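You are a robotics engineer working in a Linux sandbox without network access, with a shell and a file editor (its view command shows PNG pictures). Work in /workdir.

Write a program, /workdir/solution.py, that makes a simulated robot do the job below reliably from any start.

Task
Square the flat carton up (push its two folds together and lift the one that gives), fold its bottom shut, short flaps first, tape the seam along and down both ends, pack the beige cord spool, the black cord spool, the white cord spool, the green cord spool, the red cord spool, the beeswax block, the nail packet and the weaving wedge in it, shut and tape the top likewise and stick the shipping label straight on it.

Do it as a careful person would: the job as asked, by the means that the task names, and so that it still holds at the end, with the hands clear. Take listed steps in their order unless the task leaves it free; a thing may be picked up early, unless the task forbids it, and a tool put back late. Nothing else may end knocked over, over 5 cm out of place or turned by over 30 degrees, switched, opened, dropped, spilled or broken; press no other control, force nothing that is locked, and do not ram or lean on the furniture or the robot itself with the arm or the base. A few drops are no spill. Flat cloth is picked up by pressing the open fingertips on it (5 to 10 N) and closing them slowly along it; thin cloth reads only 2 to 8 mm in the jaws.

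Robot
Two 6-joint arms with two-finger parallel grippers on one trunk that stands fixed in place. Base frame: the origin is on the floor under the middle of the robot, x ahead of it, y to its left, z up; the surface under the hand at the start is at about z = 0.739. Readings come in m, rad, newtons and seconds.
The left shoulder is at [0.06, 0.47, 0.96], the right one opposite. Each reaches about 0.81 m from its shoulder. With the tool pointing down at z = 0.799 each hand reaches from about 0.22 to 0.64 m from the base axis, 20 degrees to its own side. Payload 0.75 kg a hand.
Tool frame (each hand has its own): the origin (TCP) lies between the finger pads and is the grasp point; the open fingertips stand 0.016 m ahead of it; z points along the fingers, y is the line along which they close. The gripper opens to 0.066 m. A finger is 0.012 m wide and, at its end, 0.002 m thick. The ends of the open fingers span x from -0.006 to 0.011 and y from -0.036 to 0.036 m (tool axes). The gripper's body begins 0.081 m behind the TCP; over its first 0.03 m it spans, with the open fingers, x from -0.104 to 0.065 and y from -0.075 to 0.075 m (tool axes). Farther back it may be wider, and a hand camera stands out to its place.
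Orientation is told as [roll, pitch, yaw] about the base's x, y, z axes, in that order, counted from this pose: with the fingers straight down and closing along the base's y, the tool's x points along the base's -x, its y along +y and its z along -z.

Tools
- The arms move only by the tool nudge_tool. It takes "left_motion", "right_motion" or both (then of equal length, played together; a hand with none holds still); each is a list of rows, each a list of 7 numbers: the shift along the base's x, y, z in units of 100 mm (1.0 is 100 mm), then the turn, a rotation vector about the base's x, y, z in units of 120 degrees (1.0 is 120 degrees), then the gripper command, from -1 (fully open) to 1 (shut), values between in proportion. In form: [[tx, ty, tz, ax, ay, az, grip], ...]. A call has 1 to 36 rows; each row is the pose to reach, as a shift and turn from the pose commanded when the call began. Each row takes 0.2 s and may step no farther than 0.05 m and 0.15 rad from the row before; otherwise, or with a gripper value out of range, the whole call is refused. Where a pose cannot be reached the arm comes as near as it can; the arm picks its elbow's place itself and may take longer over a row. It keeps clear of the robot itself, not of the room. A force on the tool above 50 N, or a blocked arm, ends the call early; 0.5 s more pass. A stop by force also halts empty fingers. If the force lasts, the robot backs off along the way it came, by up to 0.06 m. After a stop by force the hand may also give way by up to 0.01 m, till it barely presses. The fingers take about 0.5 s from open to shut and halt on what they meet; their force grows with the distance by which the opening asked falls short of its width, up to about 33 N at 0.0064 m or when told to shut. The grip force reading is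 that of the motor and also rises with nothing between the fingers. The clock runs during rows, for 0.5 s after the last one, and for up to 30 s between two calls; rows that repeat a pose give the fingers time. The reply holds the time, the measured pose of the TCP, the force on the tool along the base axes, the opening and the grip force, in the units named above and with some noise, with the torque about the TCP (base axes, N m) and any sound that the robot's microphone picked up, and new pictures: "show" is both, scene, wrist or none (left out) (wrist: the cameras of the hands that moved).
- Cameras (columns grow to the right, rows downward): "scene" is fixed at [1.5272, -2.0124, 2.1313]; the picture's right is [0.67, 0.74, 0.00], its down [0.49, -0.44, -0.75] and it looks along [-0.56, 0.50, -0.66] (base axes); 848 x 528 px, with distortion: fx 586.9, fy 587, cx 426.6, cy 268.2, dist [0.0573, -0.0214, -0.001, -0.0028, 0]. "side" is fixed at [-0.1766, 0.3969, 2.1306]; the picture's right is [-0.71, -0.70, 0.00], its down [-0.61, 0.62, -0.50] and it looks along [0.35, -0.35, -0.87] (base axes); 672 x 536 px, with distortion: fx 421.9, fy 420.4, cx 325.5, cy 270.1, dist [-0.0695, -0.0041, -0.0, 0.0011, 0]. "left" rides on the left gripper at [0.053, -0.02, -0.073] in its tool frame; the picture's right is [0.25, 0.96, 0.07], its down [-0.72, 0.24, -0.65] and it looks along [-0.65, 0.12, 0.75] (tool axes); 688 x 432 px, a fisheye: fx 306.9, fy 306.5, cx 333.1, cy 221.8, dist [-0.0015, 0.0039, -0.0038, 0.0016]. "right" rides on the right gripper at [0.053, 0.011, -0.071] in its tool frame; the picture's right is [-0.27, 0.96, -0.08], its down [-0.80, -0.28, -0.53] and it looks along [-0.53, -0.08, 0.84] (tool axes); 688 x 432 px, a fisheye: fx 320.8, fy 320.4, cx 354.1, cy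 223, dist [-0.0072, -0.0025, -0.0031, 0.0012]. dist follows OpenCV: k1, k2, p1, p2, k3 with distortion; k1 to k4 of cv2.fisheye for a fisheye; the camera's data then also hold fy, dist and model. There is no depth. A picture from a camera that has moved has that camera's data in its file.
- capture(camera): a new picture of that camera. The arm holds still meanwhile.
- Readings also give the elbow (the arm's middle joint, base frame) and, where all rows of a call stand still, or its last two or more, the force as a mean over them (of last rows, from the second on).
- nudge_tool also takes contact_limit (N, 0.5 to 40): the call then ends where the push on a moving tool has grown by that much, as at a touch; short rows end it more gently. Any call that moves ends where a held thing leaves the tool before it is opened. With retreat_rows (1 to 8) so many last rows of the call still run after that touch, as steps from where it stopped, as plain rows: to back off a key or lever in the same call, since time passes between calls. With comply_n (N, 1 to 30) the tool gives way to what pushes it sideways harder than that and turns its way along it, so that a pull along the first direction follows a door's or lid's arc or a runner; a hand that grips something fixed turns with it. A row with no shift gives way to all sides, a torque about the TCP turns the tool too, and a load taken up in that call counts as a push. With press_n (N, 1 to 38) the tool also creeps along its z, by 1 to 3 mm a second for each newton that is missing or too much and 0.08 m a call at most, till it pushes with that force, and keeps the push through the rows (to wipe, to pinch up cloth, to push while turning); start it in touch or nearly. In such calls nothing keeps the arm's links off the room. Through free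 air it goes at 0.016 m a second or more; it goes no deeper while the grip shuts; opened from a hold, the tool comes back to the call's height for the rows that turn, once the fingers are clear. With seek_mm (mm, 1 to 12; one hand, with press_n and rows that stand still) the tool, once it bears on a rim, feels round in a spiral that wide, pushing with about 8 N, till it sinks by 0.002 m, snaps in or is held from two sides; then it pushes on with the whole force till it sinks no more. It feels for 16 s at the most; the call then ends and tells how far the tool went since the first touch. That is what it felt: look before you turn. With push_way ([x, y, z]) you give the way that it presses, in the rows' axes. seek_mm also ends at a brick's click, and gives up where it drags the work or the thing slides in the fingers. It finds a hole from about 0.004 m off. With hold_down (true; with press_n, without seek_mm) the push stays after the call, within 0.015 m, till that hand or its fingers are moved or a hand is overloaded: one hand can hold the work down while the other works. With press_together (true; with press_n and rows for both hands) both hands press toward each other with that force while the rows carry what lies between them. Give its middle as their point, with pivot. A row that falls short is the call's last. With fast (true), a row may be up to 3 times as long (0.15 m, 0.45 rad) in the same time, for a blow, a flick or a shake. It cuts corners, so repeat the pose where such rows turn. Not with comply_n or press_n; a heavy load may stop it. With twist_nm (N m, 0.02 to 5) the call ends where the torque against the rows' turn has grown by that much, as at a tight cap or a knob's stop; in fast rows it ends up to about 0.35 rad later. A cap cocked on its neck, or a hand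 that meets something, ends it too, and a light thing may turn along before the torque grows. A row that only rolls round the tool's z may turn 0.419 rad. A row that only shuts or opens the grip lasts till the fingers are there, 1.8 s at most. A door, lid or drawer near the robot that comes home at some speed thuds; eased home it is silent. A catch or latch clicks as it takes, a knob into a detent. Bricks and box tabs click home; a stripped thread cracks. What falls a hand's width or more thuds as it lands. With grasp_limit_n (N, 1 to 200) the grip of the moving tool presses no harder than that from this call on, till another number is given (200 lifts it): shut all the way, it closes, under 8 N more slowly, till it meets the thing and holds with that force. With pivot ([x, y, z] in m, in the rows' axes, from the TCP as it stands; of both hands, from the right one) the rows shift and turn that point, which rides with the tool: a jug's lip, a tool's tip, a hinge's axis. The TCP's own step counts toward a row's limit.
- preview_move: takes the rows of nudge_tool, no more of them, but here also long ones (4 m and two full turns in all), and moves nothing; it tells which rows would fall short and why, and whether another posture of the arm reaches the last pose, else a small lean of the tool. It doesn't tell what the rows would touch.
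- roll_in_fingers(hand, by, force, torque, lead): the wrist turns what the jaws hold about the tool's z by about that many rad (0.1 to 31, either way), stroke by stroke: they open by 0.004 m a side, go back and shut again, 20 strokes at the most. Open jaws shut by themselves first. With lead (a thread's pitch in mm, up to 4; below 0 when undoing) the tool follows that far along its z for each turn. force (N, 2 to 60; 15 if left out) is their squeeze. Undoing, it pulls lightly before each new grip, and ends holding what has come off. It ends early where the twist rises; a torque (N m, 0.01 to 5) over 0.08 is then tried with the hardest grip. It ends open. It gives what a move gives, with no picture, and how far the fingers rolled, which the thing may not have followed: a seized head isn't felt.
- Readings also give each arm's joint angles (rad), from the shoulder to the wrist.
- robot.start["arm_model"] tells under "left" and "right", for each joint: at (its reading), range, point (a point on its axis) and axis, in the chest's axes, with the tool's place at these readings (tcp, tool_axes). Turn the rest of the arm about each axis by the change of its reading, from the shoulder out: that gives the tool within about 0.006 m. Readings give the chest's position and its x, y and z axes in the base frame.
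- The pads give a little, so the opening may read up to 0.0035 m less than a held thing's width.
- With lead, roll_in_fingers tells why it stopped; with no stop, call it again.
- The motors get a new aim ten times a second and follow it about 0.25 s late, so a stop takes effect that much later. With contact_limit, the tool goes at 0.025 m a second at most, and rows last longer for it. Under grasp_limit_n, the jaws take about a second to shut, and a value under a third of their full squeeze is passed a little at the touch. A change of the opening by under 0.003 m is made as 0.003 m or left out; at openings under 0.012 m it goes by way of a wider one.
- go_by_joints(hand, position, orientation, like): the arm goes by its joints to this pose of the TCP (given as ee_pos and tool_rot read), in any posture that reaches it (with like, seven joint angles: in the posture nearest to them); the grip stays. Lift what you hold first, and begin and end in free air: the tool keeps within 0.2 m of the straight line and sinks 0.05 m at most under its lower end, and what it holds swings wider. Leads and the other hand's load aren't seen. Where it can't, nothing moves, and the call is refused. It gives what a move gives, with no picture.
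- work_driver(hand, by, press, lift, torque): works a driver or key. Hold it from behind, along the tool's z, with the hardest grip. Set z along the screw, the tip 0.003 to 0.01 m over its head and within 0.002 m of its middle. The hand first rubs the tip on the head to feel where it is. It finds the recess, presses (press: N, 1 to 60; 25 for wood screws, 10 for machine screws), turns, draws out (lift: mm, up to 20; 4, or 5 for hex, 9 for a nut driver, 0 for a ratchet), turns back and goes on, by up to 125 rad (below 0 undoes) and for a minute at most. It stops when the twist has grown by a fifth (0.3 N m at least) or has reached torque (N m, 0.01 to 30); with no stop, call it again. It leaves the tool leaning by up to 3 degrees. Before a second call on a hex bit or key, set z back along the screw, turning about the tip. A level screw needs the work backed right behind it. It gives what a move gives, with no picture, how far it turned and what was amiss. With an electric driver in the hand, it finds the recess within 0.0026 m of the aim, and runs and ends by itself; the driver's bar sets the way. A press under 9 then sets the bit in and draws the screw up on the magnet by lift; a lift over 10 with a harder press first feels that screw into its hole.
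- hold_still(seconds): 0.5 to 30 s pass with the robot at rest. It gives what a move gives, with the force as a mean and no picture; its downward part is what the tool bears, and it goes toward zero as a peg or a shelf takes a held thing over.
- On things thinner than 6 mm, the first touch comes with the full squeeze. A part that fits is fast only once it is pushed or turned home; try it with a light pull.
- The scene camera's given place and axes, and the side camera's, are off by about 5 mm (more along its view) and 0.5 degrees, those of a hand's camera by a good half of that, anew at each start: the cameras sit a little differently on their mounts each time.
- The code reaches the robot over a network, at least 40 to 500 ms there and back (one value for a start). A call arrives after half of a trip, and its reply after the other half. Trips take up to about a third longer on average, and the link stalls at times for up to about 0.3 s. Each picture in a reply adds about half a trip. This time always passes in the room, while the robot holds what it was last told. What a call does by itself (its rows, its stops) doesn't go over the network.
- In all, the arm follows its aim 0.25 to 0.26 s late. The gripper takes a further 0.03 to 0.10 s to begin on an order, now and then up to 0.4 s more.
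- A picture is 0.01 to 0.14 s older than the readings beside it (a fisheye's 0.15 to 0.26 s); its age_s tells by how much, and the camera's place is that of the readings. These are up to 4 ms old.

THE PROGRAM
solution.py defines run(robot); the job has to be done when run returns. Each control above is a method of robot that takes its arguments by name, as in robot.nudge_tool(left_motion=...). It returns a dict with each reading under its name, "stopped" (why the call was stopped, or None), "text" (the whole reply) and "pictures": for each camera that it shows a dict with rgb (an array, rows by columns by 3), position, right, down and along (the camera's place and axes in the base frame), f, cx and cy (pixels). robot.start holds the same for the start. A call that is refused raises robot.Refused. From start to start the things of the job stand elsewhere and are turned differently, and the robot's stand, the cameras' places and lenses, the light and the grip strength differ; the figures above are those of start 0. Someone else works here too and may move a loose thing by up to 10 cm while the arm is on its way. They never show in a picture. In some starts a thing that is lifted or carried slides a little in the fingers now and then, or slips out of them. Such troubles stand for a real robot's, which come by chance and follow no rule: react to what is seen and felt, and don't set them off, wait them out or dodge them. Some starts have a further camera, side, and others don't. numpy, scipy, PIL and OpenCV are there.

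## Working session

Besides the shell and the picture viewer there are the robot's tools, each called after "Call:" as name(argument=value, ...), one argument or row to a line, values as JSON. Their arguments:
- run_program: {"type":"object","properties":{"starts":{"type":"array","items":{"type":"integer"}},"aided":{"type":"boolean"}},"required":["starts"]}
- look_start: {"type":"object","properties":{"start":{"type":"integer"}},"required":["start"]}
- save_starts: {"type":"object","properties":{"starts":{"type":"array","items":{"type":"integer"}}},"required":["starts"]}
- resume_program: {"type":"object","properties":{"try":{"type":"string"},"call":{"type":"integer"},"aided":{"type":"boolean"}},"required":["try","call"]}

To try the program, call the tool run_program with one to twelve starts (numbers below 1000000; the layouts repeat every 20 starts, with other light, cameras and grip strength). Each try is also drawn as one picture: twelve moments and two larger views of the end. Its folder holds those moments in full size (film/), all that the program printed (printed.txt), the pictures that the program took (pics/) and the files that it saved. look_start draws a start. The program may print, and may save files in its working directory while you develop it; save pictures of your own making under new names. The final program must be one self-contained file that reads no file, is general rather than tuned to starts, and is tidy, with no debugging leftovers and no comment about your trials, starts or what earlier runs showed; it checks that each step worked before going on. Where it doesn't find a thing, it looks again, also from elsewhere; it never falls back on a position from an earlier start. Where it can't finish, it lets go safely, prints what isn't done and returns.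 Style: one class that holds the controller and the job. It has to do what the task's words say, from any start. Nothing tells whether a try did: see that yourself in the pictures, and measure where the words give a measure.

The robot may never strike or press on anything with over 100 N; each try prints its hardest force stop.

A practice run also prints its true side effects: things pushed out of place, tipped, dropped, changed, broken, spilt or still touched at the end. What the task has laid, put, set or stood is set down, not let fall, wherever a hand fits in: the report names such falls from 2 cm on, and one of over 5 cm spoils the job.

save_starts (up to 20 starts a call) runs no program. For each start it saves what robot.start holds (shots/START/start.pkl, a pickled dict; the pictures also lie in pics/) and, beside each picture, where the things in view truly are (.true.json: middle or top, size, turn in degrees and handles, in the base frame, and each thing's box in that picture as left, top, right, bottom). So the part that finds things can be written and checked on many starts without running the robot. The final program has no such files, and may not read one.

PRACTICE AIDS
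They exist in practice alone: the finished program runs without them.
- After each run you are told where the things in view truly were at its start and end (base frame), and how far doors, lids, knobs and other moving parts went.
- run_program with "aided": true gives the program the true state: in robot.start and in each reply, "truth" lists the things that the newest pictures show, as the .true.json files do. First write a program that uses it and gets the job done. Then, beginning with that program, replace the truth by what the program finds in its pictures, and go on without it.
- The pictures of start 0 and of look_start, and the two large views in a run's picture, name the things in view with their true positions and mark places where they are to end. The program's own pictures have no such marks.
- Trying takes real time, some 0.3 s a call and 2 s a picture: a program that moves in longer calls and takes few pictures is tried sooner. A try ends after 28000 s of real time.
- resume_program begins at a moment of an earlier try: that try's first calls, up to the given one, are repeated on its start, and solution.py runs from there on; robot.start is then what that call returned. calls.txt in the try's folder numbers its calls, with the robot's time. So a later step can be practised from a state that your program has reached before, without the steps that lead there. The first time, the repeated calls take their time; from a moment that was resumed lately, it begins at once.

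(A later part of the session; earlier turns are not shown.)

Call:
run_program(
  starts=[110,111,112,113,114,115,116,117,118,119],
)

```text
start 110: the program ran to its end; ended at 1680 s after 674 calls; force stops 0; side effects: none; picture: runs/097_start110/film.png
truly, at the start (base frame, m): flat carton middle [0.421, 0.127, 0.74], turned -89.0 degrees; beige cord spool middle [0.479, 0.467, 0.761], turned -77.0 degrees; flat carton inside top [0.377, 0.126, 0.827], turned -89.0 degrees; black cord spool middle [0.396, 0.337, 0.761], turned -78.0 degrees; white cord spool middle [0.279, 0.426, 0.761], turned -5.0 degrees; green cord spool middle [0.381, 0.427, 0.761], turned 43.0 degrees; red cord spool middle [0.304, 0.358, 0.761], turned 94.0 degrees; beeswax block middle [0.501, 0.351, 0.75], turned -89.0 degrees; nail packet middle [0.592, 0.419, 0.753], turned -74.0 degrees; weaving wedge middle [0.57, 0.318, 0.749], turned -63.0 degrees; shipping label middle [0.576, -0.256, 0.814], turned -89.0 degrees; flat carton back bottom flap middle [0.33, -0.044, 0.75], turned to 0.0 degrees (shut 90.0, open 0.0); flat carton front bottom flap middle [0.328, 0.126, 0.74], turned to 0.0 degrees (shut 90.0, open 0.0); flat carton left bottom flap middle [0.331, 0.161, 0.747], turned to 0.0 degrees (shut 90.0, open 0.0); flat carton back wall middle [0.423, -0.043, 0.75], turned to 178.0 degrees (shut 90.0, open 0.0); flat carton left wall middle [0.421, 0.162, 0.747], turned to 2.0 degrees (shut 90.0, open 0.0)
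truly, at the end (base frame, m): beige cord spool middle [0.368, -0.11, 0.769], turned -177.0 degrees; flat carton inside top [0.39, -0.02, 0.746], turned -70.0 degrees; black cord spool middle [0.468, -0.077, 0.769], turned -162.0 degrees; white cord spool middle [0.308, 0.049, 0.769], turned 7.0 degrees; green cord spool middle [0.398, 0.078, 0.769], turned -7.0 degrees; red cord spool middle [0.437, 0.02, 0.767], turned 59.0 degrees; beeswax block middle [0.412, -0.052, 0.757], turned -71.0 degrees; nail packet middle [0.354, -0.029, 0.759], turned -70.0 degrees; weaving wedge middle [0.355, -0.041, 0.784], turned -69.0 degrees; shipping label middle [0.354, -0.037, 0.844], turned 20.0 degrees; flat carton back top flap middle [0.349, -0.035, 0.842], turned to 90.2 degrees (shut 90.0, open 0.0); flat carton left top flap middle [0.363, 0.054, 0.838], turned to 89.9 degrees (shut 90.0, open 0.0); flat carton right top flap middle [0.417, -0.094, 0.838], turned to 89.9 degrees (shut 90.0, open 0.0); flat carton left wall middle [0.349, 0.095, 0.791], turned to 89.9 degrees (shut 90.0, open 0.0); flat carton back wall middle [0.309, -0.05, 0.791], turned to 90.1 degrees (shut 90.0, open 0.0); flat carton front top flap middle [0.431, -0.005, 0.842], turned to 90.1 degrees (shut 90.0, open 0.0)
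truly, parts that move: flat carton back bottom flap turns from 90 (shut) to 0 (open) degrees: 0 at the start, 0 to 90.3 on the way, 90 at the end; flat carton front bottom flap turns from 90 (shut) to 0 (open) degrees: 0 at the start, 0 to 90.3 on the way, 90 at the end; flat carton left bottom flap turns from 90 (shut) to 0 (open) degrees: 0 at the start, 0 to 99.1 on the way, 89.7 at the end; flat carton back wall turns from 90 (shut) to 0 (open) degrees: 178 at the start, 45 to 178 on the way, 90.1 at the end; flat carton left wall turns from 90 (shut) to 0 (open) degrees: 2 at the start, 2 to 135 on the way, 89.9 at the end; flat carton right bottom flap turns from 90 (shut) to 0 (open) degrees: -0 at the start, -0 to 100.4 on the way, 89.7 at the end; flat carton back top flap turns from 90 (shut) to 0 (open) degrees: 0 at the start, -0.6 to 90.3 on the way, 90.2 at the end; flat carton front top flap turns from 90 (shut) to 0 (open) degrees: 0 at the start, -0.1 to 90.3 on the way, 90.1 at the end

start 111: the program ran to its end; ended at 1720 s after 672 calls; force stops 0; side effects: none; picture: runs/097_start111/film.png
truly, at the start (base frame, m): flat carton middle [0.445, 0.098, 0.739], turned -89.0 degrees; beige cord spool middle [0.322, 0.342, 0.757], turned -84.0 degrees; flat carton inside top [0.401, 0.097, 0.825], turned -89.0 degrees; black cord spool middle [0.421, 0.413, 0.757], turned -47.0 degrees; white cord spool middle [0.498, 0.418, 0.757], turned -9.0 degrees; green cord spool middle [0.325, 0.413, 0.757], turned 54.0 degrees; red cord spool middle [0.406, 0.348, 0.757], turned 126.0 degrees; beeswax block middle [0.502, 0.314, 0.749], turned -100.0 degrees; nail packet middle [0.628, 0.395, 0.752], turned -69.0 degrees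; weaving wedge middle [0.604, 0.262, 0.747], turned -107.0 degrees; shipping label middle [0.603, -0.284, 0.812], turned -89.0 degrees; flat carton back bottom flap middle [0.355, -0.074, 0.748], turned to 0.0 degrees (shut 90.0, open 0.0); flat carton front bottom flap middle [0.351, 0.096, 0.739], turned to 0.0 degrees (shut 90.0, open 0.0); flat carton left bottom flap middle [0.355, 0.131, 0.746], turned to 0.0 degrees (shut 90.0, open 0.0); flat carton right bottom flap middle [0.36, -0.109, 0.742], turned to -0.0 degrees (shut 90.0, open 0.0); flat carton back wall middle [0.449, -0.072, 0.748], turned to 178.0 degrees (shut 90.0, open 0.0)
truly, at the end (base frame, m): beige cord spool middle [0.389, -0.108, 0.764], turned -85.0 degrees; flat carton inside top [0.396, -0.013, 0.745], turned -68.0 degrees; black cord spool middle [0.469, -0.076, 0.764], turned -58.0 degrees; white cord spool middle [0.325, 0.053, 0.764], turned -65.0 degrees; red cord spool middle [0.44, 0.018, 0.762], turned 71.0 degrees; beeswax block middle [0.417, -0.047, 0.756], turned -68.0 degrees; nail packet middle [0.361, -0.023, 0.758], turned -71.0 degrees; weaving wedge middle [0.356, -0.023, 0.784], turned -70.0 degrees; shipping label middle [0.361, -0.031, 0.842], turned 22.0 degrees; flat carton back top flap middle [0.355, -0.03, 0.84], turned to 90.2 degrees (shut 90.0, open 0.0); flat carton left top flap middle [0.367, 0.06, 0.836], turned to 89.9 degrees (shut 90.0, open 0.0); flat carton right top flap middle [0.425, -0.086, 0.836], turned to 89.9 degrees (shut 90.0, open 0.0); flat carton left wall middle [0.351, 0.1, 0.789], turned to 89.9 degrees (shut 90.0, open 0.0); flat carton back wall middle [0.315, -0.046, 0.789], turned to 90.1 degrees (shut 90.0, open 0.0);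 flat carton front top flap middle [0.436, 0.003, 0.84], turned to 90.1 degrees (shut 90.0, open 0.0)
truly, parts that move: flat carton back bottom flap turns from 90 (shut) to 0 (open) degrees: 0 at the start, 0 to 90.3 on the way, 90.1 at the end; flat carton front bottom flap turns from 90 (shut) to 0 (open) degrees: 0 at the start, 0 to 90.3 on the way, 90 at the end; flat carton left bottom flap turns from 90 (shut) to 0 (open) degrees: 0 at the start, 0 to 103.5 on the way, 89.7 at the end; flat carton right bottom flap turns from 90 (shut) to 0 (open) degrees: -0 at the start, -0 to 96.7 on the way, 89.7 at the end; flat carton back wall turns from 90 (shut) to 0 (open) degrees: 178 at the start, 45 to 178 on the way, 90.1 at the end; flat carton left wall turns from 90 (shut) to 0 (open) degrees: 2 at the start, 2 to 135 on the way, 89.9 at the end; flat carton back top flap turns from 90 (shut) to 0 (open) degrees: 0 at the start, 0 to 90.3 on the way, 90.2 at the end; flat carton front top flap turns from 90 (shut) to 0 (open) degrees: 0 at the start, 0 to 90.3 on the way, 90.1 at the end

start 112: the program ran to its end; ended at 966 s after 386 calls; force stops 0; side effects: none; picture: runs/097_start112/film.png
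truly, at the start (base frame, m): flat carton middle [0.425, 0.087, 0.732], turned -91.0 degrees; beige cord spool middle [0.31, 0.423, 0.751], turned -106.0 degrees; flat carton inside top [0.381, 0.088, 0.819], turned -91.0 degrees; black cord spool middle [0.512, 0.402, 0.751], turned -40.0 degrees; white cord spool middle [0.439, 0.313, 0.751], turned 22.0 degrees; green cord spool middle [0.413, 0.389, 0.751], turned 51.0 degrees; red cord spool middle [0.311, 0.339, 0.751], turned 84.0 degrees; beeswax block middle [0.514, 0.298, 0.741], turned -97.0 degrees; nail packet middle [0.623, 0.372, 0.745], turned -54.0 degrees; weaving wedge middle [0.605, 0.233, 0.74], turned -62.0 degrees; shipping label middle [0.566, -0.302, 0.805], turned -91.0 degrees; flat carton front bottom flap middle [0.332, 0.089, 0.732], turned to 0.0 degrees (shut 90.0, open 0.0); flat carton left bottom flap middle [0.336, 0.124, 0.739], turned to 0.0 degrees (shut 90.0, open 0.0); flat carton back bottom flap middle [0.327, -0.081, 0.742], turned to 0.0 degrees (shut 90.0, open 0.0); flat carton right bottom flap middle [0.33, -0.116, 0.735], turned to -0.0 degrees (shut 90.0, open 0.0); flat carton left wall middle [0.426, 0.122, 0.739], turned to 2.0 degrees (shut 90.0, open 0.0)
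truly, at the end (base frame, m): flat carton middle [0.309, -0.043, 0.867], turned -71.0 degrees; beige cord spool middle [0.31, 0.423, 0.751], turned -106.0 degrees; flat carton inside top [0.391, -0.015, 0.911], turned -71.0 degrees; black cord spool middle [0.512, 0.402, 0.751], turned -40.0 degrees; white cord spool middle [0.439, 0.313, 0.751], turned 22.0 degrees; green cord spool middle [0.413, 0.389, 0.751], turned 51.0 degrees; red cord spool middle [0.311, 0.339, 0.751], turned 84.0 degrees; beeswax block middle [0.514, 0.298, 0.741], turned -97.0 degrees; nail packet middle [0.623, 0.372, 0.745], turned -54.0 degrees; weaving wedge middle [0.605, 0.233, 0.74], turned -62.0 degrees; shipping label middle [0.566, -0.302, 0.805], turned -91.0 degrees; red tape gun middle [0.42, -0.42, 0.759], turned 9.0 degrees; flat carton right wall middle [0.432, -0.13, 0.867], turned to 89.6 degrees (shut 90.0, open 0.0); label feeder middle [0.592, -0.303, 0.768], turned -91.0 degrees; flat carton right bottom flap middle [0.418, -0.089, 0.913], turned to 90.0 degrees (shut 90.0, open 0.0); flat carton left wall middle [0.351, 0.1, 0.867], turned to 89.6 degrees (shut 90.0, open 0.0)
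truly, parts that move: flat carton front bottom flap turns from 90 (shut) to 0 (open) degrees: 0 at the start, 0 to 90.3 on the way, 90.2 at the end; flat carton left bottom flap turns from 90 (shut) to 0 (open) degrees: 0 at the start, 0 to 99.3 on the way, 90 at the end; flat carton back bottom flap turns from 90 (shut) to 0 (open) degrees: 0 at the start, 0 to 90.3 on the way, 90.2 at the end; flat carton right bottom flap turns from 90 (shut) to 0 (open) degrees: -0 at the start, -0 to 96 on the way, 90 at the end; flat carton left wall turns from 90 (shut) to 0 (open) degrees: 2 at the start, 2 to 135 on the way, 89.6 at the end; flat carton back wall turns from 90 (shut) to 0 (open) degrees: 178 at the start, 45 to 178 on the way, 90.4 at the end; flat carton back top flap turns from 90 (shut) to 0 (open) degrees: 0 at the start, 0 to 0 on the way, 0 at the end; flat carton front top flap turns from 90 (shut) to 0 (open) degrees: 0 at the start, 0 to 0 on the way, 0 at the end
Trouble: a move fell short
Trouble: a move fell short
Trouble: a move fell short
Trouble: a move fell short
Not done: turn the carton over, pack the beige cord spool, pack the black cord spool, pack the white cord spool, pack the green cord spool, pack the red cord spool, pack the beeswax block, pack the nail packet, pack the weaving wedge, fold the top, tape the top, stick the label on

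start 113: the program ran to its end; ended at 2371 s after 849 calls; force stops 0; side effects: none; picture: runs/097_start113/film.png
truly, at the start (base frame, m): flat carton middle [0.462, 0.073, 0.74], turned -95.0 degrees; beige cord spool middle [0.573, 0.362, 0.761], turned -103.0 degrees; flat carton inside top [0.418, 0.076, 0.827], turned -95.0 degrees; black cord spool middle [0.409, 0.285, 0.761], turned -73.0 degrees; white cord spool middle [0.363, 0.377, 0.761], turned -13.0 degrees; green cord spool middle [0.464, 0.339, 0.761], turned 88.0 degrees; red cord spool middle [0.449, 0.41, 0.761], turned 118.0 degrees; beeswax block middle [0.534, 0.294, 0.75], turned -69.0 degrees; nail packet middle [0.632, 0.379, 0.752], turned -77.0 degrees; weaving wedge middle [0.646, 0.247, 0.749], turned -97.0 degrees; shipping label middle [0.578, -0.324, 0.813], turned -95.0 degrees; flat carton back bottom flap middle [0.354, -0.088, 0.75], turned to 0.0 degrees (shut 90.0, open 0.0); flat carton left bottom flap middle [0.376, 0.115, 0.747], turned to 0.0 degrees (shut 90.0, open 0.0); flat carton left wall middle [0.465, 0.108, 0.747], turned to 2.0 degrees (shut 90.0, open 0.0); flat carton front bottom flap middle [0.369, 0.081, 0.74], turned to 0.0 degrees (shut 90.0, open 0.0); flat carton back wall middle [0.447, -0.097, 0.75], turned to 178.0 degrees (shut 90.0, open 0.0)
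truly, at the end (base frame, m): beige cord spool middle [0.372, -0.104, 0.768], turned 161.0 degrees; flat carton inside top [0.395, -0.013, 0.746], turned -69.0 degrees; black cord spool middle [0.469, -0.064, 0.768], turned 7.0 degrees; white cord spool middle [0.319, 0.051, 0.768], turned -74.0 degrees; green cord spool middle [0.415, 0.081, 0.768], turned 33.0 degrees; red cord spool middle [0.441, 0.022, 0.766], turned 64.0 degrees; beeswax block middle [0.415, -0.042, 0.757], turned -72.0 degrees; nail packet middle [0.348, -0.028, 0.758], turned -69.0 degrees; weaving wedge middle [0.356, -0.033, 0.782], turned -70.0 degrees; shipping label middle [0.359, -0.03, 0.843], turned 21.0 degrees; flat carton left top flap middle [0.367, 0.06, 0.837], turned to 89.9 degrees (shut 90.0, open 0.0); flat carton back top flap middle [0.355, -0.029, 0.841], turned to 90.1 degrees (shut 90.0, open 0.0); flat carton right top flap middle [0.424, -0.087, 0.837], turned to 89.9 degrees (shut 90.0, open 0.0); flat carton left wall middle [0.351, 0.1, 0.791], turned to 89.7 degrees (shut 90.0, open 0.0); flat carton back wall middle [0.314, -0.045, 0.791], turned to 90.3 degrees (shut 90.0, open 0.0); flat carton front top flap middle [0.436, 0.003, 0.841], turned to 90.1 degrees (shut 90.0, open 0.0)
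truly, parts that move: flat carton back bottom flap turns from 90 (shut) to 0 (open) degrees: 0 at the start, 0 to 90.3 on the way, 90 at the end; flat carton left bottom flap turns from 90 (shut) to 0 (open) degrees: 0 at the start, 0 to 98 on the way, 89.7 at the end; flat carton left wall turns from 90 (shut) to 0 (open) degrees: 2 at the start, 2 to 134.9 on the way, 89.7 at the end; flat carton front bottom flap turns from 90 (shut) to 0 (open) degrees: 0 at the start, 0 to 90.3 on the way, 90 at the end; flat carton back wall turns from 90 (shut) to 0 (open) degrees: 178 at the start, 45.1 to 178 on the way, 90.3 at the end; flat carton right bottom flap turns from 90 (shut) to 0 (open) degrees: -0 at the start, -0 to 95.5 on the way, 89.7 at the end; flat carton back top flap turns from 90 (shut) to 0 (open) degrees: 0 at the start, 0 to 90.3 on the way, 90.1 at the end; flat carton front top flap turns from 90 (shut) to 0 (open) degrees: 0 at the start, 0 to 90.3 on the way, 90.1 at the end
Trouble: the nail packet is not where it was
Trouble: the weaving wedge is not where it was
Trouble: the fingers missed the weaving wedge

start 114: the program ran to its end; ended at 1942 s after 672 calls; force stops 0; side effects: none; picture: runs/097_start114/film.png
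truly, at the start (base frame, m): flat carton middle [0.453, 0.077, 0.745], turned -94.0 degrees; beige cord spool middle [0.351, 0.37, 0.764], turned -114.0 degrees; flat carton inside top [0.409, 0.08, 0.832], turned -94.0 degrees; black cord spool middle [0.378, 0.299, 0.764], turned -72.0 degrees; white cord spool middle [0.461, 0.423, 0.764], turned -6.0 degrees; green cord spool middle [0.444, 0.299, 0.764], turned 34.0 degrees; red cord spool middle [0.55, 0.391, 0.764], turned 100.0 degrees; beeswax block middle [0.559, 0.303, 0.756], turned -97.0 degrees; nail packet middle [0.623, 0.412, 0.758], turned -53.0 degrees; weaving wedge middle [0.609, 0.286, 0.754], turned -97.0 degrees; shipping label middle [0.575, -0.318, 0.819], turned -94.0 degrees; flat carton back bottom flap middle [0.347, -0.086, 0.755], turned to 0.0 degrees (shut 90.0, open 0.0); flat carton back wall middle [0.441, -0.093, 0.755], turned to 178.0 degrees (shut 90.0, open 0.0); flat carton front bottom flap middle [0.36, 0.084, 0.745], turned to 0.0 degrees (shut 90.0, open 0.0); flat carton left bottom flap middle [0.366, 0.118, 0.752], turned to 0.0 degrees (shut 90.0, open 0.0); flat carton left wall middle [0.456, 0.112, 0.752], turned to 2.0 degrees (shut 90.0, open 0.0)
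truly, at the end (base frame, m): flat carton middle [0.476, 0.008, 0.796], turned -69.0 degrees; beige cord spool middle [0.387, -0.115, 0.771], turned -141.0 degrees; flat carton inside top [0.396, -0.023, 0.751], turned -69.0 degrees; black cord spool middle [0.468, -0.089, 0.771], turned -143.0 degrees; white cord spool middle [0.306, 0.04, 0.771], turned -74.0 degrees; green cord spool middle [0.405, 0.071, 0.771], turned 2.0 degrees; red cord spool middle [0.446, 0.001, 0.768], turned 42.0 degrees; beeswax block middle [0.416, -0.058, 0.763], turned -68.0 degrees; nail packet middle [0.357, -0.035, 0.763], turned -72.0 degrees; weaving wedge middle [0.361, -0.045, 0.788], turned -73.0 degrees; shipping label middle [0.361, -0.042, 0.848], turned 22.0 degrees; flat carton back top flap middle [0.355, -0.039, 0.846], turned to 90.1 degrees (shut 90.0, open 0.0); flat carton left top flap middle [0.367, 0.05, 0.843], turned to 89.9 degrees (shut 90.0, open 0.0); flat carton right top flap middle [0.424, -0.097, 0.843], turned to 89.9 degrees (shut 90.0, open 0.0); flat carton left wall middle [0.352, 0.09, 0.796], turned to 89.8 degrees (shut 90.0, open 0.0); flat carton back wall middle [0.315, -0.055, 0.796], turned to 90.2 degrees (shut 90.0, open 0.0)
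truly, parts that move: flat carton back bottom flap turns from 90 (shut) to 0 (open) degrees: 0 at the start, 0 to 90.3 on the way, 90 at the end; flat carton back wall turns from 90 (shut) to 0 (open) degrees: 178 at the start, 45 to 178 on the way, 90.2 at the end; flat carton front bottom flap turns from 90 (shut) to 0 (open) degrees: 0 at the start, 0 to 90.3 on the way, 90 at the end; flat carton left bottom flap turns from 90 (shut) to 0 (open) degrees: 0 at the start, 0 to 102 on the way, 89.7 at the end; flat carton left wall turns from 90 (shut) to 0 (open) degrees: 2 at the start, 2 to 135 on the way, 89.8 at the end; flat carton right bottom flap turns from 90 (shut) to 0 (open) degrees: -0 at the start, -0 to 100.2 on the way, 89.7 at the end; flat carton back top flap turns from 90 (shut) to 0 (open) degrees: 0 at the start, 0 to 90.3 on the way, 90.1 at the end; flat carton front top flap turns from 90 (shut) to 0 (open) degrees: 0 at the start, 0 to 90.3 on the way, 90.1 at the end

start 115: the program ran to its end; ended at 1875 s after 726 calls; force stops 0; side effects: none; picture: runs/097_start115/film.png
truly, at the start (base frame, m): flat carton middle [0.424, 0.138, 0.739], turned -86.0 degrees; beige cord spool middle [0.372, 0.384, 0.759], turned -122.0 degrees; flat carton inside top [0.379, 0.135, 0.825], turned -86.0 degrees; black cord spool middle [0.441, 0.445, 0.759], turned -35.0 degrees; white cord spool middle [0.343, 0.47, 0.759], turned 14.0 degrees; green cord spool middle [0.269, 0.471, 0.759], turned 34.0 degrees; red cord spool middle [0.309, 0.355, 0.759], turned 114.0 degrees; beeswax block middle [0.462, 0.357, 0.748], turned -59.0 degrees; nail packet middle [0.53, 0.473, 0.751], turned -62.0 degrees; weaving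 wedge middle [0.578, 0.384, 0.747], turned -103.0 degrees; shipping label middle [0.601, -0.235, 0.812], turned -86.0 degrees; flat carton back bottom flap middle [0.343, -0.038, 0.748], turned to 0.0 degrees (shut 90.0, open 0.0); flat carton front bottom flap middle [0.33, 0.131, 0.739], turned to 0.0 degrees (shut 90.0, open 0.0); flat carton left bottom flap middle [0.332, 0.167, 0.745], turned to 0.0 degrees (shut 90.0, open 0.0); flat carton back wall middle [0.436, -0.031, 0.748], turned to 178.0 degrees (shut 90.0, open 0.0); flat carton left wall middle [0.421, 0.173, 0.745], turned to 2.0 degrees (shut 90.0, open 0.0)
truly, at the end (base frame, m): flat carton middle [0.468, 0.005, 0.789], turned -70.0 degrees; beige cord spool middle [0.372, -0.11, 0.766], turned 154.0 degrees; flat carton inside top [0.386, -0.024, 0.745], turned -70.0 degrees; white cord spool middle [0.318, 0.047, 0.766], turned -58.0 degrees; green cord spool middle [0.398, 0.077, 0.766], turned -40.0 degrees; red cord spool middle [0.422, 0.006, 0.764], turned 67.0 degrees; beeswax block middle [0.404, -0.053, 0.755], turned -72.0 degrees; weaving wedge middle [0.343, -0.032, 0.781], turned 109.0 degrees; shipping label middle [0.35, -0.042, 0.842], turned 20.0 degrees; flat carton left top flap middle [0.36, 0.05, 0.836], turned to 89.9 degrees (shut 90.0, open 0.0); flat carton back top flap middle [0.345, -0.039, 0.84], turned to 90.2 degrees (shut 90.0, open 0.0); flat carton right top flap middle [0.413, -0.098, 0.836], turned to 89.9 degrees (shut 90.0, open 0.0); flat carton left wall middle [0.345, 0.09, 0.789], turned to 89.8 degrees (shut 90.0, open 0.0); flat carton back wall middle [0.304, -0.054, 0.789], turned to 90.2 degrees (shut 90.0, open 0.0); flat carton front top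 flap middle [0.427, -0.009, 0.84], turned to 90.1 degrees (shut 90.0, open 0.0); flat carton right wall middle [0.427, -0.139, 0.789], turned to 89.8 degrees (shut 90.0, open 0.0)
truly, parts that move: flat carton back bottom flap turns from 90 (shut) to 0 (open) degrees: 0 at the start, 0 to 90.3 on the way, 90.1 at the end; flat carton front bottom flap turns from 90 (shut) to 0 (open) degrees: 0 at the start, 0 to 90.3 on the way, 90 at the end; flat carton left bottom flap turns from 90 (shut) to 0 (open) degrees: 0 at the start, 0 to 104.5 on the way, 89.7 at the end; flat carton back wall turns from 90 (shut) to 0 (open) degrees: 178 at the start, 45 to 178 on the way, 90.2 at the end; flat carton left wall turns from 90 (shut) to 0 (open) degrees: 2 at the start, 2 to 135 on the way, 89.8 at the end; flat carton right bottom flap turns from 90 (shut) to 0 (open) degrees: -0 at the start, -0 to 93.6 on the way, 89.7 at the end; flat carton back top flap turns from 90 (shut) to 0 (open) degrees: 0 at the start, 0 to 90.3 on the way, 90.2 at the end; flat carton front top flap turns from 90 (shut) to 0 (open) degrees: 0 at the start, -0.4 to 90.3 on the way, 90.1 at the end
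Trouble: stopped in row 5 (left hand): the held thing left the tool; the commanded pose is now the measured one

start 116: the program ran to its end; ended at 1852 s after 748 calls; force stops 0; side effects: none; picture: runs/097_start116/film.png
truly, at the start (base frame, m): flat carton middle [0.428, 0.13, 0.743], turned -89.0 degrees; beige cord spool middle [0.402, 0.362, 0.763], turned -68.0 degrees; flat carton inside top [0.384, 0.13, 0.83], turned -89.0 degrees; black cord spool middle [0.381, 0.452, 0.763], turned -74.0 degrees; white cord spool middle [0.485, 0.451, 0.763], turned 26.0 degrees; green cord spool middle [0.312, 0.339, 0.763], turned 65.0 degrees; red cord spool middle [0.303, 0.406, 0.763], turned 117.0 degrees; beeswax block middle [0.482, 0.353, 0.753], turned -62.0 degrees; nail packet middle [0.548, 0.437, 0.756], turned -113.0 degrees; weaving wedge middle [0.6, 0.286, 0.751], turned -59.0 degrees; shipping label middle [0.583, -0.253, 0.816], turned -89.0 degrees; flat carton back bottom flap middle [0.337, -0.041, 0.753], turned to 0.0 degrees (shut 90.0, open 0.0); flat carton front bottom flap middle [0.334, 0.129, 0.743], turned to 0.0 degrees (shut 90.0, open 0.0); flat carton left bottom flap middle [0.338, 0.164, 0.75], turned to 0.0 degrees (shut 90.0, open 0.0); flat carton back wall middle [0.43, -0.04, 0.753], turned to 178.0 degrees (shut 90.0, open 0.0); flat carton left wall middle [0.428, 0.165, 0.75], turned to 2.0 degrees (shut 90.0, open 0.0)
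truly, at the end (base frame, m): beige cord spool middle [0.364, -0.109, 0.77], turned -153.0 degrees; flat carton inside top [0.385, -0.018, 0.749], turned -69.0 degrees; white cord spool middle [0.314, 0.049, 0.77], turned -27.0 degrees; green cord spool middle [0.395, 0.083, 0.77], turned 23.0 degrees; beeswax block middle [0.404, -0.052, 0.76], turned -86.0 degrees; nail packet middle [0.349, -0.028, 0.761], turned 110.0 degrees; weaving wedge middle [0.349, -0.035, 0.785], turned -71.0 degrees; shipping label middle [0.35, -0.036, 0.846], turned 21.0 degrees; flat carton back top flap middle [0.344, -0.033, 0.844], turned to 90.2 degrees (shut 90.0, open 0.0); flat carton left top flap middle [0.357, 0.056, 0.841], turned to 89.9 degrees (shut 90.0, open 0.0); flat carton right top flap middle [0.413, -0.091, 0.841], turned to 89.9 degrees (shut 90.0, open 0.0); flat carton left wall middle [0.342, 0.096, 0.794], turned to 89.8 degrees (shut 90.0, open 0.0); flat carton back wall middle [0.304, -0.049, 0.794], turned to 90.2 degrees (shut 90.0, open 0.0); flat carton front top flap middle [0.426, -0.002, 0.844], turned to 90.1 degrees (shut 90.0, open 0.0); flat carton right wall middle [0.428, -0.132, 0.794], turned to 89.8 degrees (shut 90.0, open 0.0)
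truly, parts that move: flat carton back bottom flap turns from 90 (shut) to 0 (open) degrees: 0 at the start, 0 to 90.3 on the way, 90 at the end; flat carton front bottom flap turns from 90 (shut) to 0 (open) degrees: 0 at the start, 0 to 90.3 on the way, 90 at the end; flat carton left bottom flap turns from 90 (shut) to 0 (open) degrees: 0 at the start, 0 to 108.1 on the way, 89.7 at the end; flat carton back wall turns from 90 (shut) to 0 (open) degrees: 178 at the start, 45 to 178 on the way, 90.2 at the end; flat carton left wall turns from 90 (shut) to 0 (open) degrees: 2 at the start, 2 to 135 on the way, 89.8 at the end; flat carton right bottom flap turns from 90 (shut) to 0 (open) degrees: -0 at the start, -0 to 91.9 on the way, 89.7 at the end; flat carton back top flap turns from 90 (shut) to 0 (open) degrees: 0 at the start, 0 to 90.3 on the way, 90.2 at the end; flat carton front top flap turns from 90 (shut) to 0 (open) degrees: 0 at the start, 0 to 90.3 on the way, 90.1 at the end
Trouble: the weaving wedge is not where it was

start 117: the program ran to its end; ended at 2055 s after 723 calls; force stops 0; side effects: none; picture: runs/097_start117/film.png
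truly, at the start (base frame, m): flat carton middle [0.448, 0.102, 0.732], turned -88.0 degrees; beige cord spool middle [0.343, 0.376, 0.753], turned -72.0 degrees; flat carton inside top [0.404, 0.101, 0.819], turned -88.0 degrees; black cord spool middle [0.349, 0.31, 0.753], turned -29.0 degrees; white cord spool middle [0.423, 0.391, 0.753], turned -26.0 degrees; green cord spool middle [0.437, 0.324, 0.753], turned 62.0 degrees; red cord spool middle [0.499, 0.412, 0.753], turned 132.0 degrees; beeswax block middle [0.507, 0.332, 0.742], turned -86.0 degrees; nail packet middle [0.62, 0.389, 0.744], turned -92.0 degrees; weaving wedge middle [0.61, 0.283, 0.74], turned -77.0 degrees; shipping label middle [0.61, -0.278, 0.805], turned -88.0 degrees; flat carton back bottom flap middle [0.36, -0.071, 0.742], turned to 0.0 degrees (shut 90.0, open 0.0); flat carton front bottom flap middle [0.354, 0.099, 0.732], turned to 0.0 degrees (shut 90.0, open 0.0); flat carton left bottom flap middle [0.357, 0.134, 0.739], turned to 0.0 degrees (shut 90.0, open 0.0); flat carton back wall middle [0.453, -0.068, 0.742], turned to 178.0 degrees (shut 90.0, open 0.0); flat carton left wall middle [0.447, 0.137, 0.739], turned to 2.0 degrees (shut 90.0, open 0.0)
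truly, at the end (base frame, m): beige cord spool middle [0.381, -0.11, 0.76], turned -91.0 degrees; flat carton inside top [0.391, -0.016, 0.738], turned -71.0 degrees; black cord spool middle [0.461, -0.078, 0.76], turned -92.0 degrees; white cord spool middle [0.318, 0.045, 0.76], turned -168.0 degrees; green cord spool middle [0.399, 0.076, 0.76], turned 6.0 degrees; red cord spool middle [0.439, 0.013, 0.758], turned 95.0 degrees; beeswax block middle [0.408, -0.052, 0.749], turned -72.0 degrees; nail packet middle [0.351, -0.031, 0.75], turned -72.0 degrees; weaving wedge middle [0.356, -0.043, 0.773], turned -69.0 degrees; shipping label middle [0.354, -0.032, 0.835], turned 20.0 degrees; flat carton back top flap middle [0.351, -0.032, 0.833], turned to 90.2 degrees (shut 90.0, open 0.0); flat carton left top flap middle [0.366, 0.058, 0.829], turned to 89.9 degrees (shut 90.0, open 0.0); flat carton right top flap middle [0.417, -0.091, 0.829], turned to 89.9 degrees (shut 90.0, open 0.0); flat carton left wall middle [0.351, 0.098, 0.783], turned to 89.2 degrees (shut 90.0, open 0.0); flat carton back wall middle [0.31, -0.047, 0.783], turned to 90.8 degrees (shut 90.0, open 0.0); flat carton front top flap middle [0.432, -0.001, 0.833], turned to 90.1 degrees (shut 90.0, open 0.0)
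truly, parts that move: flat carton back bottom flap turns from 90 (shut) to 0 (open) degrees: 0 at the start, 0 to 90.3 on the way, 90 at the end; flat carton front bottom flap turns from 90 (shut) to 0 (open) degrees: 0 at the start, 0 to 90.3 on the way, 90 at the end; flat carton left bottom flap turns from 90 (shut) to 0 (open) degrees: 0 at the start, 0 to 101.4 on the way, 89.7 at the end; flat carton back wall turns from 90 (shut) to 0 (open) degrees: 178 at the start, 45 to 178 on the way, 90.8 at the end; flat carton left wall turns from 90 (shut) to 0 (open) degrees: 2 at the start, 2 to 135 on the way, 89.2 at the end; flat carton right bottom flap turns from 90 (shut) to 0 (open) degrees: -0 at the start, -0 to 98.3 on the way, 89.7 at the end; flat carton back top flap turns from 90 (shut) to 0 (open) degrees: 0 at the start, 0 to 90.3 on the way, 90.2 at the end; flat carton front top flap turns from 90 (shut) to 0 (open) degrees: 0 at the start, 0 to 90.3 on the way, 90.1 at the end
Trouble: the white cord spool is not where it was

start 118: the program ran to its end; ended at 1776 s after 681 calls; force stops 0; side effects: none; picture: runs/097_start118/film.png
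truly, at the start (base frame, m): flat carton middle [0.432, 0.081, 0.733], turned -92.0 degrees; beige cord spool middle [0.328, 0.402, 0.753], turned -60.0 degrees; flat carton inside top [0.388, 0.083, 0.82], turned -92.0 degrees; black cord spool middle [0.336, 0.299, 0.753], turned -45.0 degrees; white cord spool middle [0.418, 0.398, 0.753], turned -22.0 degrees; green cord spool middle [0.422, 0.289, 0.753], turned 73.0 degrees; red cord spool middle [0.511, 0.417, 0.753], turned 92.0 degrees; beeswax block middle [0.492, 0.315, 0.743], turned -77.0 degrees; nail packet middle [0.59, 0.45, 0.747], turned -105.0 degrees; weaving wedge middle [0.571, 0.282, 0.741], turned -97.0 degrees; shipping label middle [0.567, -0.31, 0.806], turned -92.0 degrees; flat carton back bottom flap middle [0.332, -0.085, 0.743], turned to 0.0 degrees (shut 90.0, open 0.0); flat carton front bottom flap middle [0.338, 0.084, 0.733], turned to 0.0 degrees (shut 90.0, open 0.0); flat carton left bottom flap middle [0.344, 0.119, 0.74], turned to 0.0 degrees (shut 90.0, open 0.0); flat carton back wall middle [0.426, -0.089, 0.743], turned to 178.0 degrees (shut 90.0, open 0.0); flat carton left wall middle [0.434, 0.116, 0.74], turned to 2.0 degrees (shut 90.0, open 0.0)
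truly, at the end (base frame, m): beige cord spool middle [0.375, -0.098, 0.761], turned -82.0 degrees; flat carton inside top [0.391, -0.012, 0.739], turned -70.0 degrees; black cord spool middle [0.463, -0.067, 0.761], turned -54.0 degrees; white cord spool middle [0.321, 0.053, 0.761], turned -69.0 degrees; green cord spool middle [0.406, 0.087, 0.761], turned 4.0 degrees; red cord spool middle [0.429, 0.021, 0.759], turned 17.0 degrees; beeswax block middle [0.41, -0.039, 0.75], turned -76.0 degrees; nail packet middle [0.344, -0.022, 0.753], turned 112.0 degrees; weaving wedge middle [0.354, -0.027, 0.786], turned -69.0 degrees; shipping label middle [0.355, -0.03, 0.836], turned 20.0 degrees; flat carton back top flap middle [0.35, -0.028, 0.834], turned to 90.2 degrees (shut 90.0, open 0.0); flat carton left top flap middle [0.365, 0.061, 0.831], turned to 89.9 degrees (shut 90.0, open 0.0); flat carton right top flap middle [0.418, -0.087, 0.831], turned to 89.9 degrees (shut 90.0, open 0.0); flat carton left wall middle [0.349, 0.102, 0.784], turned to 89.4 degrees (shut 90.0, open 0.0); flat carton back wall middle [0.31, -0.043, 0.784], turned to 90.6 degrees (shut 90.0, open 0.0); flat carton front top flap middle [0.432, 0.003, 0.834], turned to 90.1 degrees (shut 90.0, open 0.0)
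truly, parts that move: flat carton back bottom flap turns from 90 (shut) to 0 (open) degrees: 0 at the start, 0 to 90.3 on the way, 90 at the end; flat carton front bottom flap turns from 90 (shut) to 0 (open) degrees: 0 at the start, 0 to 90.3 on the way, 90 at the end; flat carton left bottom flap turns from 90 (shut) to 0 (open) degrees: 0 at the start, 0 to 97.4 on the way, 89.7 at the end; flat carton back wall turns from 90 (shut) to 0 (open) degrees: 178 at the start, 45 to 178 on the way, 90.6 at the end; flat carton left wall turns from 90 (shut) to 0 (open) degrees: 2 at the start, 2 to 135 on the way, 89.4 at the end; flat carton right bottom flap turns from 90 (shut) to 0 (open) degrees: -0 at the start, -0 to 98.3 on the way, 89.7 at the end; flat carton back top flap turns from 90 (shut) to 0 (open) degrees: 0 at the start, 0 to 90.3 on the way, 90.2 at the end; flat carton front top flap turns from 90 (shut) to 0 (open) degrees: 0 at the start, -1 to 90.3 on the way, 90.1 at the end

start 119: the program ran to its end; ended at 1737 s after 675 calls; force stops 0; side effects: none; picture: runs/097_start119/film.png
truly, at the start (base frame, m): flat carton middle [0.426, 0.099, 0.743], turned -92.0 degrees; beige cord spool middle [0.325, 0.405, 0.761], turned -103.0 degrees; flat carton inside top [0.381, 0.101, 0.83], turned -92.0 degrees; black cord spool middle [0.327, 0.335, 0.761], turned -42.0 degrees; white cord spool middle [0.502, 0.392, 0.761], turned 16.0 degrees; green cord spool middle [0.397, 0.327, 0.761], turned 51.0 degrees; red cord spool middle [0.427, 0.414, 0.761], turned 113.0 degrees; beeswax block middle [0.476, 0.323, 0.753], turned -72.0 degrees; nail packet middle [0.595, 0.42, 0.756], turned -71.0 degrees; weaving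 wedge middle [0.624, 0.248, 0.751], turned -93.0 degrees; shipping label middle [0.56, -0.292, 0.817], turned -92.0 degrees; flat carton front bottom flap middle [0.332, 0.103, 0.743], turned to 0.0 degrees (shut 90.0, open 0.0); flat carton back bottom flap middle [0.325, -0.067, 0.753], turned to 0.0 degrees (shut 90.0, open 0.0); flat carton left bottom flap middle [0.337, 0.138, 0.75], turned to 0.0 degrees (shut 90.0, open 0.0); flat carton back wall middle [0.419, -0.071, 0.753], turned to 178.0 degrees (shut 90.0, open 0.0); flat carton left wall middle [0.427, 0.134, 0.75], turned to 2.0 degrees (shut 90.0, open 0.0)
truly, at the end (base frame, m): beige cord spool middle [0.381, -0.107, 0.768], turned -127.0 degrees; flat carton inside top [0.392, -0.016, 0.749], turned -71.0 degrees; black cord spool middle [0.465, -0.076, 0.768], turned -110.0 degrees; white cord spool middle [0.324, 0.052, 0.768], turned -58.0 degrees; green cord spool middle [0.407, 0.083, 0.768], turned -2.0 degrees; red cord spool middle [0.439, 0.015, 0.767], turned 62.0 degrees; beeswax block middle [0.412, -0.05, 0.76], turned -70.0 degrees; nail packet middle [0.354, -0.027, 0.762], turned -71.0 degrees; weaving wedge middle [0.354, -0.034, 0.786], turned -72.0 degrees; shipping label middle [0.355, -0.035, 0.846], turned 20.0 degrees; flat carton left top flap middle [0.366, 0.059, 0.841], turned to 89.9 degrees (shut 90.0, open 0.0); flat carton back top flap middle [0.351, -0.03, 0.844], turned to 90.2 degrees (shut 90.0, open 0.0); flat carton right top flap middle [0.418, -0.09, 0.841], turned to 89.9 degrees (shut 90.0, open 0.0); flat carton left wall middle [0.352, 0.099, 0.794], turned to 89.9 degrees (shut 90.0, open 0.0); flat carton front top flap middle [0.433, -0.001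, 0.844], turned to 90.1 degrees (shut 90.0, open 0.0); flat carton back wall middle [0.31, -0.044, 0.794], turned to 90.1 degrees (shut 90.0, open 0.0)
truly, parts that move: flat carton front bottom flap turns from 90 (shut) to 0 (open) degrees: 0 at the start, 0 to 90.3 on the way, 90 at the end; flat carton back bottom flap turns from 90 (shut) to 0 (open) degrees: 0 at the start, 0 to 90.3 on the way, 90 at the end; flat carton left bottom flap turns from 90 (shut) to 0 (open) degrees: 0 at the start, 0 to 98.1 on the way, 89.7 at the end; flat carton back wall turns from 90 (shut) to 0 (open) degrees: 178 at the start, 45 to 178 on the way, 90.1 at the end; flat carton left wall turns from 90 (shut) to 0 (open) degrees: 2 at the start, 2 to 135 on the way, 89.9 at the end; flat carton right bottom flap turns from 90 (shut) to 0 (open) degrees: -0 at the start, -0 to 96.9 on the way, 89.7 at the end; flat carton back top flap turns from 90 (shut) to 0 (open) degrees: 0 at the start, 0 to 90.3 on the way, 90.2 at the end; flat carton front top flap turns from 90 (shut) to 0 (open) degrees: 0 at the start, 0 to 90.3 on the way, 90.1 at the end
```

```bash
cd /workdir; ls runs/097_start112 | head; ls runs/097_start112/pics | wc -l; grep -n -i -E "reach|short" runs/097_start112/calls.txt | cut -c1-700 | head; sed -n 290,312p runs/097_start112/calls.txt | cut -c1-200
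```

```text
calls.txt
film
film.png
pics
printed.txt
solution.py
154
290 738.5 s nudge_tool
291 743.3 s nudge_tool
292 751.1 s nudge_tool
293 753.3 s nudge_tool
294 755.5 s nudge_tool
295 756.4 s nudge_tool
296 757.2 s go_by_joints
297 758.0 s go_by_joints
298 759.3 s nudge_tool
299 761.3 s nudge_tool
300 767.6 s nudge_tool
301 768.4 s go_by_joints
302 770.0 s nudge_tool
303 772.0 s nudge_tool
304 777.6 s nudge_tool
305 778.4 s go_by_joints
306 781.6 s nudge_tool
307 782.8 s hold_still
308 782.8 s capture
309 786.1 s nudge_tool
310 787.3 s hold_still
311 787.3 s capture
312 790.6 s nudge_tool
```

```bash
cd /workdir && python3 dev/ck.py '097*'; cat dev/base3.py | head -120
```

```text
import pickle, os, time, sys, copy
np.set_printoptions(precision=3,suppress=True,linewidth=200)
LOG=open('log.txt','w',buffering=1)
def log(*a): print(*a,file=LOG)
STATE={}; PICS=[]
class Link:
    def __init__(s,r,b): s.r=r; s.b=b; s.start=r.start; s.Refused=getattr(r,'Refused',Trouble)
    def __getattr__(s,name):
        def f(**k):
            b=s.b; o=getattr(s.r,name)(**k); b.n+=1
            if 'truth' in o: b.T={t['name'].replace('flat carton ',''):t for t in o['truth'] or []}
            if name=='capture':
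                c=k['camera']; PICS.append((c,{k:v for k,v in b.reading.items() if k!='pictures'},o))
            else:
                b.reading=o
                for l in o['text'].split('\n'):
                    if l and not l.startswith(('left_','right_','time','chest','left joints allow','right joints allow','stops so far','heard: rip','heard: snap')): log('   TEXT #%d:'%b.n,l)
            b.keep(); return o
        return f
class B(CartonPacker):
    def __init__(s,robot):
        s.n=0; s.dry=getattr(robot,'dry',0) is True; s.st=int(os.getcwd().split('start')[-1].split('_')[0])
        S=robot.start
        if 'arm_model' not in S:
            S['arm_model']=pickle.load(open(f'/workdir/shots/{s.st%20}/start.pkl','rb'))['arm_model']
        if 'left_joint angles' not in S: S.update({k:v for k,v in pickle.load(open(f'/workdir/shots/{s.st%20}/start.pkl','rb')).items() if k not in S})
        s.T={t['name'].replace('flat carton ',''):t for t in S.get('truth') or []}
        super().__init__(Link(robot,s))
    def calib(s):
        C=pickle.load(open('/workdir/dev/calib.pkl','rb'))[s.st]; s.offset={h:C[h][:6] for h in HANDS}; s.F=C['F']; s.table=s.F[0][2]
        s.aim={h:s.joints(h) for h in HANDS}
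    def keep(s): STATE[s.n]=copy.deepcopy({k:v for k,v in s.__dict__.items() if k not in('robot','reading','dry','views','box_views')}|{'reading':{k:v for k,v in s.reading.items() if k!='pictures'}})
    def resume(s,run,n):
        d=pickle.load(open(f'/workdir/runs/{run}/state.pkl','rb'))[n]
        if 'off' in d:
            d['offset']=d.pop('off'); d['load']={h:(d['w'][h],d['com']) for h in HANDS}; d['table']=d['F'][0][2]
        s.__dict__.update(d); s.keep()
    def say(s,*hs):
        for h in hs:
            p,R=s.pose(h); log('#%d'%s.n,h[0],'t%.0f'%s.reading['time'],p+R@s.at[h],'e',(s.miss(h)*1000).round().astype(int),np.degrees(log_rot(R@s.here(h).R.T)).round(1),'F',np.round(s.reading[h+'_wrist_force']).astype(int),'gap%.0f'%(s.reading[h+'_finger_gap']*1000),'q',s.joints(h).round(1))
    def mv(s,**k): s.move(**k); s.say(*[h for h in HANDS if h in k]); s.truth()
    def cap(s,*cs):
        for c in cs:
            if not s.dry: s.robot.capture(camera=c)
    def truth(s):
        T=s.T; c=T.get('flat carton',{}); i=T.get('inside',{})
        log('   TRUTH',c.get('tilt'),i.get('top'),i.get('yaw'),' '.join('%s=%.0f'%(n[0]+n.split()[1][0].upper(),t['now']) for n,t in T.items() if 'now' in t and abs(t['now'])>.5))
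        for k,t in T.items():
            if 'tape' in k and 'gun' not in k: log('   ',t)
    def note(s,e):
        import traceback; log('TROUBLE #%d'%s.n,[(f.name,f.lineno) for f in traceback.extract_tb(e.__traceback__)][1:4],repr(e)[:200])
    def inbox(b):
        b.cap('left')
        if 'inside' not in b.T: return
        i=b.T['inside']; box=Box(np.array([*i['top'][:2],b.table]),(i['yaw']-60)%180+60)
        log('  ',i['top'][:2],i['yaw'],*['%s(%d,%d,%d;%d)'%(n[:3],*(np.array([box.s,box.n,Z])@(b.T[n]['centre']-box.rim)*1000),b.T[n]['tilt']) for n in b.packed if n in b.T])
    def tlabel(b):
        t=b.T.get('shipping label'); log('  #%d LABEL'%b.n,t and [t[k] for k in('centre','size','yaw','tilt','foot_top_z')])
    def go(b,first=0,last=99):
        for k,(name,step) in list(enumerate(b.steps()))[first:last]:
            seen=b.seen_at==b.reading['time']; b.robot.hold_still(seconds=.5); b.seen_at=seen and b.reading['time']; log('== STEP %d %s #%d t%.0f pic%d'%(k,name,b.n,b.reading['time'],len(PICS)))
            if not b.attempt(step): break
    def tgun(s):
        g=s.T.get('red tape gun')
        if g:
            p,R=s.pose('right'); log('     true c',R.T@(g['centre']-p),'h',*[R.T@(np.array(h)-p) for h in g.get('handles',[])])
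def run(robot):
    b=B(robot)
    try: exp(b); log('END',b.n)
    except Exception as e:
        import traceback; log('FAIL #%d'%b.n,[(f.name,f.lineno) for f in traceback.extract_tb(e.__traceback__)][1:],repr(e)[:300])
    finally:
        if not b.dry:
            pickle.dump(STATE,open('state.pkl','wb')); pickle.dump((PICS,[]),open('log.pkl','wb'))
            for i,(c,_,o) in enumerate(PICS): cv2.imwrite('c%02d_%s.jpg'%(i,c),o['pictures'][c]['rgb'][...,::-1])
def _dbg(s):
    T=s.T; i=T.get('inside',{}); I=lambda v:(v*1000).round().astype(int)
    log('#%d L%d'%(s.n,sys._getframe(1).f_lineno),'l',I(s.miss('left')),'r',I(s.miss('right')),T.get('flat carton',{}).get('tilt'),i.get('top'),i.get('yaw'),' '.join(sorted('%s=%.0f'%(n[0]+n.split()[1][0].upper(),t['now']) for n,t in T.items() if 'now' in t and abs(t['now'])>.5 and abs(t['now']-90)>.6)))
B.dbg=_dbg
import types; sys.modules['cp']=_m=types.ModuleType('cp')
for _c in (Thing,Box,Step): _c.__module__='cp'; setattr(_m,_c.__name__,_c)
def _troll(s,tag=''):
    g=s.T.get('red tape gun'); i=s.T.get('inside')
    if i: s.tb=Box(np.array([*i['top'][:2],s.box.rim[2]+.0015]),(i['yaw']-60)%180+60)
    if not g or not hasattr(s,'tb'): return log('no truth')
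    h,c=np.array(g['handles'][0]),np.array(g['centre']); R=s.pose('right')[1]; from scipy.optimize import least_squares as ls
    f=lambda w:np.r_[(R@exp_rot(w)@[.094,-.0152,0]-c+h)*1000,np.degrees(np.arccos(-(R@exp_rot(w))[2,2]))-g['tilt'],w[0]*100]
    w=ls(f,np.zeros(3)).x; G=R@exp_rot(w); M=np.array([s.tb.s,s.tb.n,Z]); I=lambda v:(v*1000).round().astype(int); M2=np.array([s.box.s,s.box.n,Z])
    if tag=='get': return I(M@(h+G@(ROLLER+.05*X)-s.tb.point(up=BOARD)))
    log('#%d'%s.n,tuple(map(float,tag)),'aim',I(M2@(s.here('right').point-s.box.point(up=BOARD))),'miss',I(M2@s.miss('right')),'true',I(M@(h+G@(ROLLER+.05*X)-s.tb.point(up=BOARD))),'piv,tw',np.degrees(w[1:]).round().astype(int),'tilt',g['tilt']-90,s.sounds.count('rip'),'snap'*s.sounds.count('snap'))
B.troll=_troll
```

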